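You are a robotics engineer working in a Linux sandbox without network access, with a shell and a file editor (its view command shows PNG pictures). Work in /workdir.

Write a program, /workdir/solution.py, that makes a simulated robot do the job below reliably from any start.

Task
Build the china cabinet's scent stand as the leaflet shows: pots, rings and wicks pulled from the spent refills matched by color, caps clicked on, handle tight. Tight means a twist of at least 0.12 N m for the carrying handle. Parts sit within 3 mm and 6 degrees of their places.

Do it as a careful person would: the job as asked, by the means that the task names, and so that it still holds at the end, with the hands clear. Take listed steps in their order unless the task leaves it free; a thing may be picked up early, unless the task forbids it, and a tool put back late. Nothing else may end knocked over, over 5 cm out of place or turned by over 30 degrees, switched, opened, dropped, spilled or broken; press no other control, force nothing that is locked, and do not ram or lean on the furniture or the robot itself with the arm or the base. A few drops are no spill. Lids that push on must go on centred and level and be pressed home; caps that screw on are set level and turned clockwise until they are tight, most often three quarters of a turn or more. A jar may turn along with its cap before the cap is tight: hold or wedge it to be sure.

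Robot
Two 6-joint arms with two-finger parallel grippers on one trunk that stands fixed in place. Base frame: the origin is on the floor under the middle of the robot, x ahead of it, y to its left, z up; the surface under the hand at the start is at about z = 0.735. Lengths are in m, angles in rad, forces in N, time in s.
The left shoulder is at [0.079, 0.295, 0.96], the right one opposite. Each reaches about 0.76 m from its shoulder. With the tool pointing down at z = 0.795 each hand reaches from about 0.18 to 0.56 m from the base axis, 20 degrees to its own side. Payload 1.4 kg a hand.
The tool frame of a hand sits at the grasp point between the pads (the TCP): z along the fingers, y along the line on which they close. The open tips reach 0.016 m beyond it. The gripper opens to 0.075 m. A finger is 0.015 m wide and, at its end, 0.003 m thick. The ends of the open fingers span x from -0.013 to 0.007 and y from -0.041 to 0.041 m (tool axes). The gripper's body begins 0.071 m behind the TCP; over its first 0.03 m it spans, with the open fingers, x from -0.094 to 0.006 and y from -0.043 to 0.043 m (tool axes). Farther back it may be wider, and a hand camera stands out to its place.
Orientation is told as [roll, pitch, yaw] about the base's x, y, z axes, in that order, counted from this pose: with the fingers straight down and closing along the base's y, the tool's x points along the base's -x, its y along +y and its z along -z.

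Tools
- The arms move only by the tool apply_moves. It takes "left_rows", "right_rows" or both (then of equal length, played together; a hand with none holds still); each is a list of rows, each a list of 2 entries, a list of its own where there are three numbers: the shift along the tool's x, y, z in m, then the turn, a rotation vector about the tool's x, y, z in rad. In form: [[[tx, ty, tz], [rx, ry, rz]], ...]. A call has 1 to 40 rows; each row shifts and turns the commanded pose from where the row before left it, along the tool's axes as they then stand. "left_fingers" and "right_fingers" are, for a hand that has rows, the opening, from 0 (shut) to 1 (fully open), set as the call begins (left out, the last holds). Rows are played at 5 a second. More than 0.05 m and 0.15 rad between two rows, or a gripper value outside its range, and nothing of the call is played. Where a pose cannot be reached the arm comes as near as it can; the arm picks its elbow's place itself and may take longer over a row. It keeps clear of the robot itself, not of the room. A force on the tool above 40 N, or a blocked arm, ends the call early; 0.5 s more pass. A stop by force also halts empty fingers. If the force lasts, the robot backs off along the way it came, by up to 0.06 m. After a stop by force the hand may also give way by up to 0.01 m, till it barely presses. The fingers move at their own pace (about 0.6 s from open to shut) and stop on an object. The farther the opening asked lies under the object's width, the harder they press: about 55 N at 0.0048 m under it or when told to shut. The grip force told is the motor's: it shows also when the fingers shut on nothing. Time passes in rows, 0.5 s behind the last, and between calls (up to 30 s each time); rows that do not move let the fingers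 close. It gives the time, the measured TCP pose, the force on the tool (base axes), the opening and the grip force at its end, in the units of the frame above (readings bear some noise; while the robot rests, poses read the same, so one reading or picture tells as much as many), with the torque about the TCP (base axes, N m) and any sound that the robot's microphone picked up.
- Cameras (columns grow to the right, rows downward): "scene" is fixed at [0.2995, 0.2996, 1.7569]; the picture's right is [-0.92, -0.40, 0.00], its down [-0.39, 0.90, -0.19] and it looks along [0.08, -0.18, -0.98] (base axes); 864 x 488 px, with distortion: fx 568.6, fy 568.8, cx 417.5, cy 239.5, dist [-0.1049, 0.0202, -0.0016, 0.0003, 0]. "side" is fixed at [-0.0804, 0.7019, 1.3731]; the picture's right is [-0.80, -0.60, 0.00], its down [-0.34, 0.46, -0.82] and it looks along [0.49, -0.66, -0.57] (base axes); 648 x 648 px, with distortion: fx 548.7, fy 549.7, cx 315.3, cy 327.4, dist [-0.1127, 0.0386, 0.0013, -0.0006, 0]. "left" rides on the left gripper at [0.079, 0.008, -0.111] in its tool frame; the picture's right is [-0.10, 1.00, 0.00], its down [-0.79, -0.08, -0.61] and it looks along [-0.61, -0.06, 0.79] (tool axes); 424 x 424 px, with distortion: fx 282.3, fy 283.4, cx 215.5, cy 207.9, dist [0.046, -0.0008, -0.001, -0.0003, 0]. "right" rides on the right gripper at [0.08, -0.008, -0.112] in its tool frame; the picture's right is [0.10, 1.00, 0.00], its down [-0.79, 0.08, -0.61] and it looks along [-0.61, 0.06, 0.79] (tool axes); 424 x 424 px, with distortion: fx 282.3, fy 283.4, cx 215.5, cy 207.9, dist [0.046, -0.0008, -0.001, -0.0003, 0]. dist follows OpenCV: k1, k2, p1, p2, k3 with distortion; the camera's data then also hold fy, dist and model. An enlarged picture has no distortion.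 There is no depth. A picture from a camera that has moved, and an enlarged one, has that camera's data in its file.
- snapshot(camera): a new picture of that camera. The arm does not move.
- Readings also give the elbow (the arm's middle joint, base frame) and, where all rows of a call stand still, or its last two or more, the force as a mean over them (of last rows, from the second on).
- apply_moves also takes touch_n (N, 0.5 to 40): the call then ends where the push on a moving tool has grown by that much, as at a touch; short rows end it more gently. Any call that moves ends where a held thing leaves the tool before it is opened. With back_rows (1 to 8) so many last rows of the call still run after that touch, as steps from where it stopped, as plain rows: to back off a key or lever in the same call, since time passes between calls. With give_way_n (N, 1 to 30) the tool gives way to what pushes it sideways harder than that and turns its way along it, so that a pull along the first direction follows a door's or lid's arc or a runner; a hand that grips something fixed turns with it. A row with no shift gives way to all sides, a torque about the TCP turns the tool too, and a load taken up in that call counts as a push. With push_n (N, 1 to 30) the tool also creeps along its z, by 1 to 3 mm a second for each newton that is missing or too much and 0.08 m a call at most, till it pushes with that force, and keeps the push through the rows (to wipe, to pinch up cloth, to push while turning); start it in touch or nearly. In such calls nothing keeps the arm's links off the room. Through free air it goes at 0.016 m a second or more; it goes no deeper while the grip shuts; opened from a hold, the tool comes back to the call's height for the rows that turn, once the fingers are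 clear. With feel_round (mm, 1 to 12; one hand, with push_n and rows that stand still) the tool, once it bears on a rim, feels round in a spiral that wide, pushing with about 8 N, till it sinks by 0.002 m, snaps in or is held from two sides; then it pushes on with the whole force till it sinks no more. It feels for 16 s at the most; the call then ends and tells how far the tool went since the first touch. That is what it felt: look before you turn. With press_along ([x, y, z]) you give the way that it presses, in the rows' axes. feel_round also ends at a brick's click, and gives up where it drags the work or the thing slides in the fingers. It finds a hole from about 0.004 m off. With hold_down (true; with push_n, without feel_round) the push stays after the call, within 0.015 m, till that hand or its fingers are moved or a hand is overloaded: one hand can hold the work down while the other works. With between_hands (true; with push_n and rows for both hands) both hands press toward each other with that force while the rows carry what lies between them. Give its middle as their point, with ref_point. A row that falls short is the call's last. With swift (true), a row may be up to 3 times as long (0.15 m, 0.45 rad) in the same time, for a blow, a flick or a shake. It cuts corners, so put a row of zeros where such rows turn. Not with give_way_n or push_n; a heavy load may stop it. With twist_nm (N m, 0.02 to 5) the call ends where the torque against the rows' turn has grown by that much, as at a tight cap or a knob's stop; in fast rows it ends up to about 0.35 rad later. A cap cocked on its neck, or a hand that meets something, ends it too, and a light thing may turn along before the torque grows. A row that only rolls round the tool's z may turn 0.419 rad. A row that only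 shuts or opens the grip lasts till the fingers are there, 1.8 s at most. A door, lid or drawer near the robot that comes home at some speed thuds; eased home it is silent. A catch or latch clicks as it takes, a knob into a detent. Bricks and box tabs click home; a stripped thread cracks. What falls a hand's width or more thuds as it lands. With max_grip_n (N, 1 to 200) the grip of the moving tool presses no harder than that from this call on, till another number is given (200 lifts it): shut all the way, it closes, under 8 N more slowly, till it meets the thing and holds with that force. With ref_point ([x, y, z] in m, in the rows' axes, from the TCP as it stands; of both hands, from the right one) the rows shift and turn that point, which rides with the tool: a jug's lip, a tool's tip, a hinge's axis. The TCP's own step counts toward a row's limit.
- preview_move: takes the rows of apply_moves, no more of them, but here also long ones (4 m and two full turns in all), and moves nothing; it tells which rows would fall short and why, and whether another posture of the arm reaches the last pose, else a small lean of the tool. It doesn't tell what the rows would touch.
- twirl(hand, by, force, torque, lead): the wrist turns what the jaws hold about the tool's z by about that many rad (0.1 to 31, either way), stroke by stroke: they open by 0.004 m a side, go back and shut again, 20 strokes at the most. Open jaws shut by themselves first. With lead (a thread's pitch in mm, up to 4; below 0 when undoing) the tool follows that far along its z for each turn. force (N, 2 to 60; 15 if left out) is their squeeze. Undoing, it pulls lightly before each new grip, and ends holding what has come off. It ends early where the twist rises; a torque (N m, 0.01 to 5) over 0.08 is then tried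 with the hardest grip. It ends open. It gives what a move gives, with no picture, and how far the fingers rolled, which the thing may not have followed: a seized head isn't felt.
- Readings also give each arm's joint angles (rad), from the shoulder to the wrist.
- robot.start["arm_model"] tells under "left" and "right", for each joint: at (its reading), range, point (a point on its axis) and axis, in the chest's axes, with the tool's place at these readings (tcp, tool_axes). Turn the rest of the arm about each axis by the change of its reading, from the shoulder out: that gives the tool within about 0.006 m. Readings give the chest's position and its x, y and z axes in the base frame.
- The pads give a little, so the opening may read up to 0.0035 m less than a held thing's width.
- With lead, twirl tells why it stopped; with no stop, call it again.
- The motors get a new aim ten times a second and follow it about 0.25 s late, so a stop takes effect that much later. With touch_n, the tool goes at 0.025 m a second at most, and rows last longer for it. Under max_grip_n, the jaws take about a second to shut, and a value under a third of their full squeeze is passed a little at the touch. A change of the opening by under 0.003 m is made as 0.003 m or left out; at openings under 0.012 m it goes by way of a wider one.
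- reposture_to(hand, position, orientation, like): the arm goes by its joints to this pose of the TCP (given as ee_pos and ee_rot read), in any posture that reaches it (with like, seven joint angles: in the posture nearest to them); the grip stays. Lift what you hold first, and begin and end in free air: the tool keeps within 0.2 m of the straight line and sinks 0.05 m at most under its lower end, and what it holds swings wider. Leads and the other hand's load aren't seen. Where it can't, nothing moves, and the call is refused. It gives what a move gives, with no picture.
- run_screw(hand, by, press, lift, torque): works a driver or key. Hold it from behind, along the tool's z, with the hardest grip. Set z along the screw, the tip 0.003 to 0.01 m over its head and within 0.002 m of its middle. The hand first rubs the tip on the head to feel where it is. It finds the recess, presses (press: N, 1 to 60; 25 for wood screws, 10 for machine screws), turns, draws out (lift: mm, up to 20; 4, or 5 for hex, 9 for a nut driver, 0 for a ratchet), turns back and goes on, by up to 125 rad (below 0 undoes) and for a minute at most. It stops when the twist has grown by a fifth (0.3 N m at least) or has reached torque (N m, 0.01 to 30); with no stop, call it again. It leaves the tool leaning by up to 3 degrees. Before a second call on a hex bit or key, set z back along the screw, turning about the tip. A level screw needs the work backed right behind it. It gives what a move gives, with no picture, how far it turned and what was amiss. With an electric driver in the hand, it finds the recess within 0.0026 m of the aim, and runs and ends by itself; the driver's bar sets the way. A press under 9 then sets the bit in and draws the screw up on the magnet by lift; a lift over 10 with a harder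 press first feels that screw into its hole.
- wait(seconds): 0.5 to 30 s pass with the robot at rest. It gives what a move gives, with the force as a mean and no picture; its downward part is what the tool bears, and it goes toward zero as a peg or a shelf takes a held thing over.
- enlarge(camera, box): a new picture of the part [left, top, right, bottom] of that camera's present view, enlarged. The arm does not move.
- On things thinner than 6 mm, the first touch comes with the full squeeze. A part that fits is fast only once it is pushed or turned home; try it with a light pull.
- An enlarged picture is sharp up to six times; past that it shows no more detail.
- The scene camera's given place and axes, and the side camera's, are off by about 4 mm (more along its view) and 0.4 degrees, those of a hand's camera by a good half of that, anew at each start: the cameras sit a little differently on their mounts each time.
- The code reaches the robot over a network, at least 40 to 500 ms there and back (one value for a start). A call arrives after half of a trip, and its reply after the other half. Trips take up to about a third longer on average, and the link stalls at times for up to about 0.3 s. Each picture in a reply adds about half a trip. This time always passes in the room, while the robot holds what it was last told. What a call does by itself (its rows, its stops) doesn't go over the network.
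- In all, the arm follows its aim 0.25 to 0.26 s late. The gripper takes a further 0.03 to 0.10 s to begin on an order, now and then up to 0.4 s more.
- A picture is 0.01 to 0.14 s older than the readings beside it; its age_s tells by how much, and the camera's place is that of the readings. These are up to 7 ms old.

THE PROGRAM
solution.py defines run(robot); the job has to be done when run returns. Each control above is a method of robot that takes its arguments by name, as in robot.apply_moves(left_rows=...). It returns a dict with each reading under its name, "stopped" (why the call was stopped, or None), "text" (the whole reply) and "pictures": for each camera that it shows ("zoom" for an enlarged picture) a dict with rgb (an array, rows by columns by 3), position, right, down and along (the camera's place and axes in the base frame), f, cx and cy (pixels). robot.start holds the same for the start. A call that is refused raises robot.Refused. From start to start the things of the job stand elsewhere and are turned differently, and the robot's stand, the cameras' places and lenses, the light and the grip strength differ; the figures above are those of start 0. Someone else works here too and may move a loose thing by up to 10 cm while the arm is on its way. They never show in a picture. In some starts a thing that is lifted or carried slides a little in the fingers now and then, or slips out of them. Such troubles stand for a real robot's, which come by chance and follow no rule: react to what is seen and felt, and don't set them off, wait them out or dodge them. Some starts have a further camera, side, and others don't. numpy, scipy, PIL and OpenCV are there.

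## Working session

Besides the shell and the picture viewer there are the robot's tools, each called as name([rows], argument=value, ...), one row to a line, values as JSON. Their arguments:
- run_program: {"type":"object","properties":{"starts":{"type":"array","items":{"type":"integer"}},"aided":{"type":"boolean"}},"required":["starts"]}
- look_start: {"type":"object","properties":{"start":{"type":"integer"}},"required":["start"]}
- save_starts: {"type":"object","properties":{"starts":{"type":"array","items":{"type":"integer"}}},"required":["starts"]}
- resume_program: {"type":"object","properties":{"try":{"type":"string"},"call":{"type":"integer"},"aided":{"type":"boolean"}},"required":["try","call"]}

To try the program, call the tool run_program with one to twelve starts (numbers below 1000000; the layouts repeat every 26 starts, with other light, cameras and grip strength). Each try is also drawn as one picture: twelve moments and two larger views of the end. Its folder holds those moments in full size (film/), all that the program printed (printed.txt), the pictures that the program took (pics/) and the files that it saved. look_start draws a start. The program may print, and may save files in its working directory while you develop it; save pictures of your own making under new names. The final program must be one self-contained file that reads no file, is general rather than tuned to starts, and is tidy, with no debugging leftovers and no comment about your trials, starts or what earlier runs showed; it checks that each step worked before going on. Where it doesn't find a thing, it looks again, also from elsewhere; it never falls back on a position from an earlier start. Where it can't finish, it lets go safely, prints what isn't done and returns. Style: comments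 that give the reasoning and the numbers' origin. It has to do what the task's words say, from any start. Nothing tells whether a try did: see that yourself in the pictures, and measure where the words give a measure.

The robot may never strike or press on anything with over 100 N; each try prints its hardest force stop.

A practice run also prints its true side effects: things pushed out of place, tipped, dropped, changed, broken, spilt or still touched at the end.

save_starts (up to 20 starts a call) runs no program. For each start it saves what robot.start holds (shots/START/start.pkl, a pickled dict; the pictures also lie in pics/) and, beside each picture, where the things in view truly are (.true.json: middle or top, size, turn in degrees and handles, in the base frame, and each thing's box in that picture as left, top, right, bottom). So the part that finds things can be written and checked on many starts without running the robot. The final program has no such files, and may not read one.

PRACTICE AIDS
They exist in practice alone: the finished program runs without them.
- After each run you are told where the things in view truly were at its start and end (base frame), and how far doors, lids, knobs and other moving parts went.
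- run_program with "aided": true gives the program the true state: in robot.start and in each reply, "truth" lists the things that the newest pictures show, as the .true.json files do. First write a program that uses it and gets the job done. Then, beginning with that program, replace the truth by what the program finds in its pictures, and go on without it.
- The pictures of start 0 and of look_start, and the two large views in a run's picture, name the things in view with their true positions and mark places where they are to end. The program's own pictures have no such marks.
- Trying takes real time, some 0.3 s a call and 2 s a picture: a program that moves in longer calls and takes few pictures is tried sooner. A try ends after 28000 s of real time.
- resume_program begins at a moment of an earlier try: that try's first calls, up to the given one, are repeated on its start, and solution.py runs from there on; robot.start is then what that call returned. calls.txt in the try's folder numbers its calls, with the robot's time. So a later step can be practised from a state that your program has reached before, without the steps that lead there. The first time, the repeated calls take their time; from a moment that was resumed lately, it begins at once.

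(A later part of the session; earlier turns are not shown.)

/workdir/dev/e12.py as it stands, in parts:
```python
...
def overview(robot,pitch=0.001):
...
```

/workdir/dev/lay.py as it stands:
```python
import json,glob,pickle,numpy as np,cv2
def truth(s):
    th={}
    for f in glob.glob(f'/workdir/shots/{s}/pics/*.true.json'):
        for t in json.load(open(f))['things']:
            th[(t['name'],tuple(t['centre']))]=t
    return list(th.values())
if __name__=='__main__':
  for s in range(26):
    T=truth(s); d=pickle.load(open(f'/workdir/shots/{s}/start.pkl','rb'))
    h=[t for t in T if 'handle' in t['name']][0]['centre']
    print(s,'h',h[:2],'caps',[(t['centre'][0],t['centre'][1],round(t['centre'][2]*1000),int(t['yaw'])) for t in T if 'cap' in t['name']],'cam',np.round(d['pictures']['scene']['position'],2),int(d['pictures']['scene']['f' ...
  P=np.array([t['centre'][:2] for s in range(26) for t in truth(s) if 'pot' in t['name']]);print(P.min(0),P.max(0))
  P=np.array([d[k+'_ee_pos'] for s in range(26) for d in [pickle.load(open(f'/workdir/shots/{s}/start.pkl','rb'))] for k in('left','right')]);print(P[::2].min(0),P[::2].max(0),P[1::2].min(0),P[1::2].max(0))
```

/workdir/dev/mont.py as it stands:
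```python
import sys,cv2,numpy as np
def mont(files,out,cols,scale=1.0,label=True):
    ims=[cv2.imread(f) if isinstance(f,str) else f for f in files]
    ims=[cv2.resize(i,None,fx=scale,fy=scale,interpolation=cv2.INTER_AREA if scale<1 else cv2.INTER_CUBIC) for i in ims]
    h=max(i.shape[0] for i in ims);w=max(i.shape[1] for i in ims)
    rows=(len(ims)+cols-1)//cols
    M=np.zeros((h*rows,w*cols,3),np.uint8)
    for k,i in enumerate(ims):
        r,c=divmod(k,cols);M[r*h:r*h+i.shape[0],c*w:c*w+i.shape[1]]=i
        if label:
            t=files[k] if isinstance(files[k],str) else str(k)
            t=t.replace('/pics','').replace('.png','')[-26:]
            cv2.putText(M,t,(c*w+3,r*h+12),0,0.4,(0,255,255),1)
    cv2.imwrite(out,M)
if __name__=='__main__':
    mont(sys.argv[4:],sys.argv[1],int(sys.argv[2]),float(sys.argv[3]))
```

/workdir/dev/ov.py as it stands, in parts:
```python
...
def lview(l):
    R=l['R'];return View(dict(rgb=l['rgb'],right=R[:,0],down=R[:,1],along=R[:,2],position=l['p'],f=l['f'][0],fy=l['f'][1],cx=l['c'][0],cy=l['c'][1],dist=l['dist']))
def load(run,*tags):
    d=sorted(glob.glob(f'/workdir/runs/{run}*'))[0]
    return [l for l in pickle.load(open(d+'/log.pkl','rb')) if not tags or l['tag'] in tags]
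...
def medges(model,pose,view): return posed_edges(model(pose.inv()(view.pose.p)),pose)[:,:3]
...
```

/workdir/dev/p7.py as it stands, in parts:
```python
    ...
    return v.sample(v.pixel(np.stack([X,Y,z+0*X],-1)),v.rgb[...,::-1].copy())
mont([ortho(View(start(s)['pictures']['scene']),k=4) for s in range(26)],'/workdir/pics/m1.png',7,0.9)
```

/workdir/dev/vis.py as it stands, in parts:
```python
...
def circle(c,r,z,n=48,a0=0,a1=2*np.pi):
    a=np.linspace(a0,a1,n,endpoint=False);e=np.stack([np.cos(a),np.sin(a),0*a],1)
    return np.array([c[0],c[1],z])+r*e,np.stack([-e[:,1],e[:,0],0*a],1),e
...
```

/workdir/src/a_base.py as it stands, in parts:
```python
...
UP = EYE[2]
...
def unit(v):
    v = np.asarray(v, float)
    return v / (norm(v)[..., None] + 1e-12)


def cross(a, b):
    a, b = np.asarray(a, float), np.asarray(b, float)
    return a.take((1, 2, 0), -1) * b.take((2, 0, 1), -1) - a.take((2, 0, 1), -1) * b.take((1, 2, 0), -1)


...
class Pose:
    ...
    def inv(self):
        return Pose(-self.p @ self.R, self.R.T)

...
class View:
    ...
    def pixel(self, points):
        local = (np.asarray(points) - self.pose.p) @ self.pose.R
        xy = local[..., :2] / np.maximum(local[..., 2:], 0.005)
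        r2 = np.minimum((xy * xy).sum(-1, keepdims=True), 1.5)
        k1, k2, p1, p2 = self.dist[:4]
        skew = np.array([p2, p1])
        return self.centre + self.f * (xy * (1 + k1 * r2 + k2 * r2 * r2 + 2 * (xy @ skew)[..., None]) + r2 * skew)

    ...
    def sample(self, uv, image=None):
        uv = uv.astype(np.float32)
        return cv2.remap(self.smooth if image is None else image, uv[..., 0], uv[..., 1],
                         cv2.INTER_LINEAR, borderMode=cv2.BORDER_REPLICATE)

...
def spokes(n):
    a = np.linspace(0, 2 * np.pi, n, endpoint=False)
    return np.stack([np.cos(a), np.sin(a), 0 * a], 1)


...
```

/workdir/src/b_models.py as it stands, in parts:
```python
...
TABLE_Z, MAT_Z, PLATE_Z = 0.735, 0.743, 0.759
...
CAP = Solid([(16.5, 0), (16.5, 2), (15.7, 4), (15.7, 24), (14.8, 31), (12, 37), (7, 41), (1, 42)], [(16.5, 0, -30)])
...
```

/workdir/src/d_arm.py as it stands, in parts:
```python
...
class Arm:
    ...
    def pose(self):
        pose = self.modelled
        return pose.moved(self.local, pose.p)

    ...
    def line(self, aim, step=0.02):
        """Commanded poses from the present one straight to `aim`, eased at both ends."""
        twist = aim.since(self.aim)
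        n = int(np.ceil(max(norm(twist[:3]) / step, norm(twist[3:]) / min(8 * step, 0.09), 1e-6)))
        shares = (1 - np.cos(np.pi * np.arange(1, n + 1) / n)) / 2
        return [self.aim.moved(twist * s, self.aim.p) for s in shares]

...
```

```bash
cd /workdir
cat > dev/sv.py <<'EOF'
exec(open('/workdir/dev/ov.py').read())
from lay import truth
def over(s): return load(f'02[012]_start{s+26}','over')[0]
def crop(v,P,r=40,scale=2,im=None):
    u=v.pixel(np.array(P));im=v.rgb[...,::-1] if im is None else im
    return cv2.resize(cv2.getRectSubPix(np.ascontiguousarray(im),(2*r,2*r),tuple(map(float,u))),None,fx=scale,fy=scale,interpolation=cv2.INTER_CUBIC)
EOF
python3 - <<'EOF'
exec(open('/workdir/dev/sv.py').read())
rows=[]
for s in range(26):
    l=over(s);v=lview(l)
    c=[crop(v,t['centre'],36,1.65) for t in l['truth'] if 'cap' in t['name']]
    c+=[c[0]*0]*(4-len(c));r=np.hstack(c);cv2.putText(r,str(s),(2,12),0,.45,(0,255,255),1);rows.append(r)
rows+=[rows[0]*0]*2
cv2.imwrite('pics/m1.png',np.vstack([np.hstack(rows[i:i+4]) for i in range(0,28,4)]))
print(l['truth'][-1]);print({t['name'] for s in range(26) for t in over(s)['truth']})
EOF
```

```text
{'name': 'lilac refill bottle', 'centre': [0.415, -0.188, 0.773], 'size': [0.042, 0.041, 0.061], 'yaw': -93.0, 'tilt': 0, 'foot_top_z': [0.743, 0.804]}
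{'green scent pot', 'purple scent pot', 'yellow scent pot', 'red scent pot', 'pine refill bottle', 'purple wick', 'yellow wick', 'red wick', 'green wick', 'carrying handle', 'lemon refill bottle', 'cherry refill bottle', 'lilac refill bottle', 'pierced cap'}
```

View /workdir/pics/m1.png

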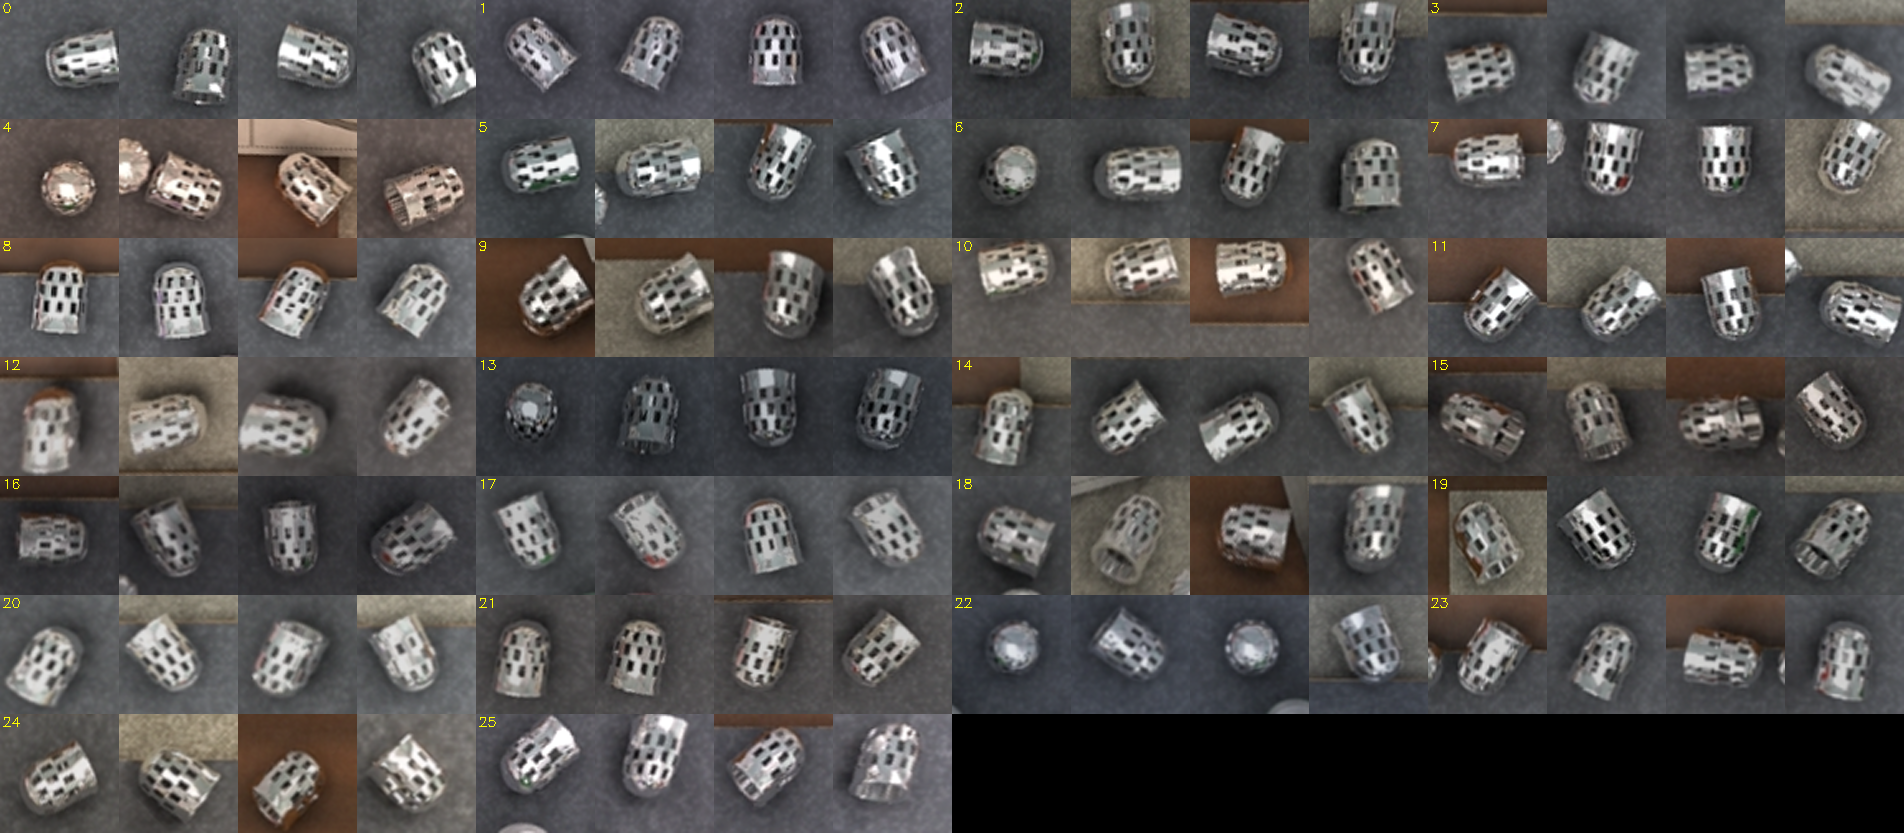

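```bash
cd /workdir && cat > dev/p9.py <<'EOF'
exec(open('/workdir/dev/sv.py').read())
print({t['name'][-6:]:t['size'] for s in (4,) for t in over(s)['truth'] if t['tilt']<5})
def rect(l,solid,half=0.026,lo=-0.008,px=0.00012):
    v=lview(l);P=Pose(*l['guess']);e=P.inv()(v.pose.p);side=unit(cross(UP,e))
    zs=np.arange(solid.height+0.008,lo,-px);rs=np.arange(-half,half,px)
    g=P(zs[:,None,None]*UP+rs[None,:,None]*side);im=v.sample(v.pixel(g),v.rgb)[...,::-1].copy()
    im=(255*(im/255.)**0.7).astype(np.uint8)
    for z in np.arange(0,solid.height+0.006,0.005): cv2.line(im,(0,int((zs[0]-z)/px)),(14 if round(z*1000)%10 else 28,int((zs[0]-z)/px)),(0,255,255))
    for r in np.arange(-0.025,0.026,0.005): cv2.line(im,(int((r+half)/px),0),(int((r+half)/px),14),(0,255,255))
    E=medges(solid.edges,P,v);d=unit(E-v.pose.p);n=P.R@cross(side,UP);X=P.inv()(v.pose.p+d*(((P.p-v.pose.p)@n)/(d@n))[:,None])
    for x in X: cv2.circle(im,(int((x@side+half)/px),int((zs[0]-x[2])/px)),1,(0,0,255),-1)
    return im
L=[l for l in load('016','inspect','held') if l['kind']=='CAP']
cv2.imwrite('pics/m1.png',np.hstack([rect(L[i],CAP,lo=-0.022) for i in (0,1,2,4)]))
EOF
python3 dev/p9.py
```

```text
{'nt pot': [0.043, 0.043, 0.061], 'w wick': [0.007, 0.007, 0.08], 'e wick': [0.007, 0.007, 0.08], 'd wick': [0.007, 0.007, 0.08], 'n wick': [0.007, 0.007, 0.08], 'ed cap': [0.033, 0.033, 0.042], 'handle': [0.029, 0.029, 0.13], 'bottle': [0.042, 0.041, 0.061]}
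```

View /workdir/pics/m1.png

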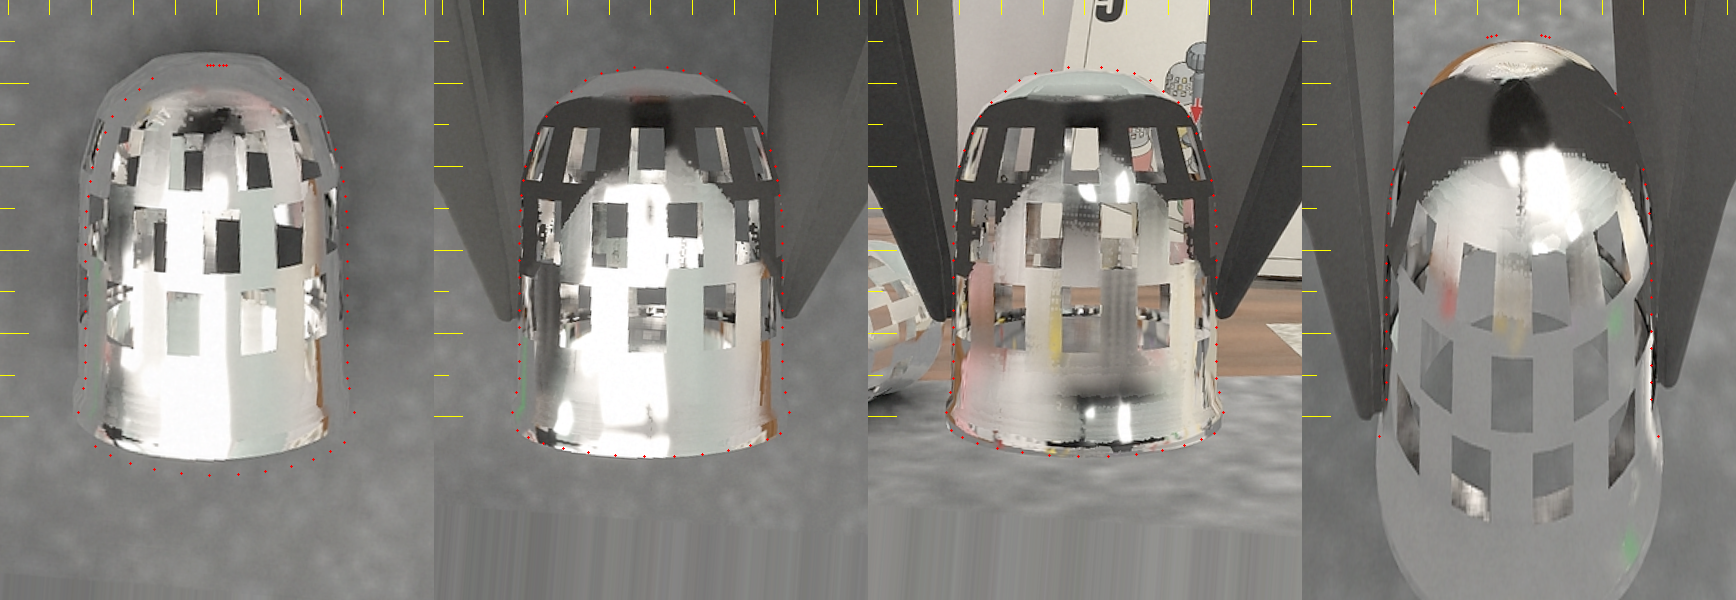

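```bash
cd /workdir
cat > dev/p10.py <<'EOF'
exec(open('/workdir/dev/sv.py').read())
tiles=[]
for s in (1,4,9,12,13,16,18,22):
    l=over(s);v=lview(l);T=l['truth'];h=np.array(find1(T,'handle')) if 0 else [t for t in T if 'handle' in t['name']][0]['centre']
    mat=np.median(v.sample(v.pixel(np.array(h)*[1,1,0]+[-0.115,0,MAT_Z]+np.stack(np.meshgrid(np.linspace(-.14,.14,30),np.linspace(-.38,.38,60),[0]),-1)[:,:,0])).reshape(-1,3),0)
    def at(P): return (np.median(v.sample(v.pixel(np.array(P)+0.006*spokes(12))[None])[0],0)/mat).round(2)
    print(s,'mat',mat.round(),'runner',at([h[0]+.09,h[1]-.2,.735]),'wood',at([h[0]-.1,h[1]+.45,.735]),'plate',at([h[0]-.135,h[1]+.04,.759]))
    im=np.clip(v.smooth/mat*85,0,255).astype(np.uint8)[...,::-1]
    tiles.append(np.hstack([crop(v,t['centre'],45,1.6,im) for t in T if any(k in t['name'] for k in('pot','wick','handle'))]))
cv2.imwrite('pics/m1.png',np.vstack(tiles))
EOF
python3 dev/p10.py
```

```text
1 mat [89. 88. 98.] runner [1.64 1.58 1.37] wood [1.19 0.85 0.64] plate [2.33 2.29 2.16]
4 mat [100.  88.  83.] runner [1.73 1.67 1.46] wood [1.1  0.82 0.63] plate [2.15 2.13 2.04]
9 mat [78. 77. 77.] runner [1.48 1.4  1.21] wood [1.03 0.73 0.55] plate [2.26 2.19 2.09]
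12 mat [98. 94. 93.] runner [1.59 1.54 1.36] wood [1.08 0.8  0.63] plate [2.05 2.05 1.99]
13 mat [55. 58. 64.] runner [1.73 1.64 1.42] wood [1.3  0.91 0.67] plate [2.34 2.24 2.11]
16 mat [60. 59. 62.] runner [1.7  1.62 1.4 ] wood [1.21 0.91 0.75] plate [2.13 2.06 1.96]
18 mat [71. 72. 75.] runner [1.82 1.73 1.51] wood [1.06 0.75 0.54] plate [2.22 2.15 2.04]
22 mat [69. 73. 82.] runner [1.3  1.23 1.06] wood [1.29 0.9  0.69] plate [2.19 2.1  1.96]
```

View /workdir/pics/m1.png

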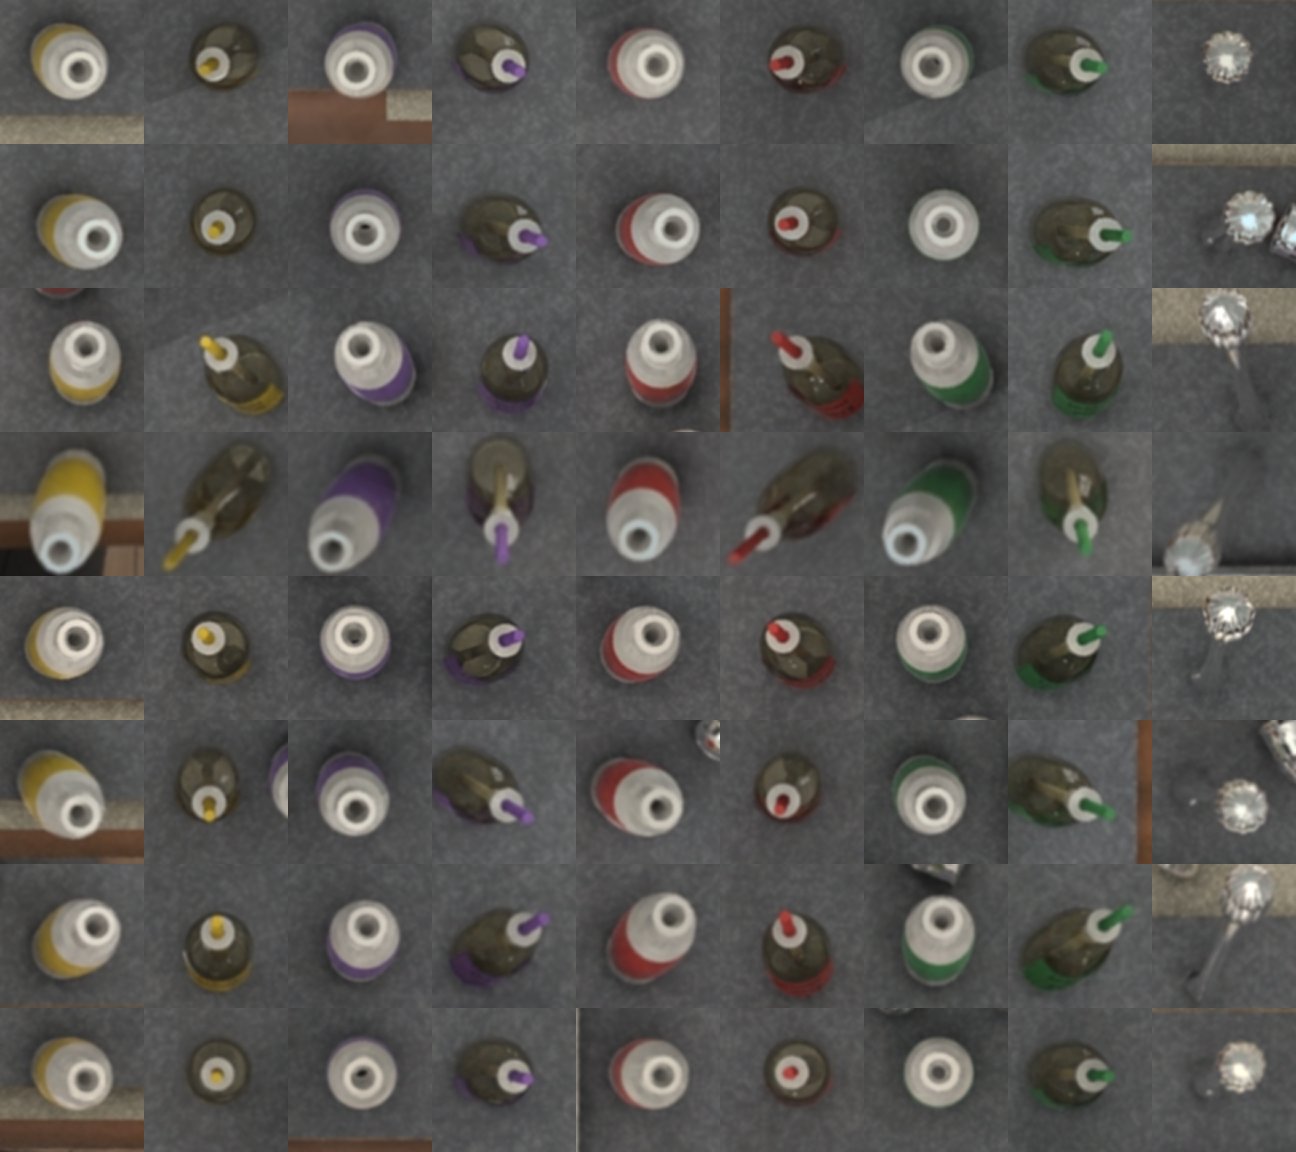

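```bash
cd /workdir && python3 - <<'EOF'
exec(open('/workdir/dev/sv.py').read())
ims=[cv2.resize(over(s)['rgb'][...,::-1],None,fx=.25,fy=.25,interpolation=cv2.INTER_AREA) for s in range(26)]
for s,i in enumerate(ims): cv2.putText(i,f"{s} {over(s)['p'].round(2)}",(2,195),0,.4,(0,255,255),1)
ims+=[ims[0]*0]*4
cv2.imwrite('pics/m1.png',np.vstack([np.hstack(ims[i:i+6]) for i in range(0,30,6)]))
EOF
```

```text
(no output)
```

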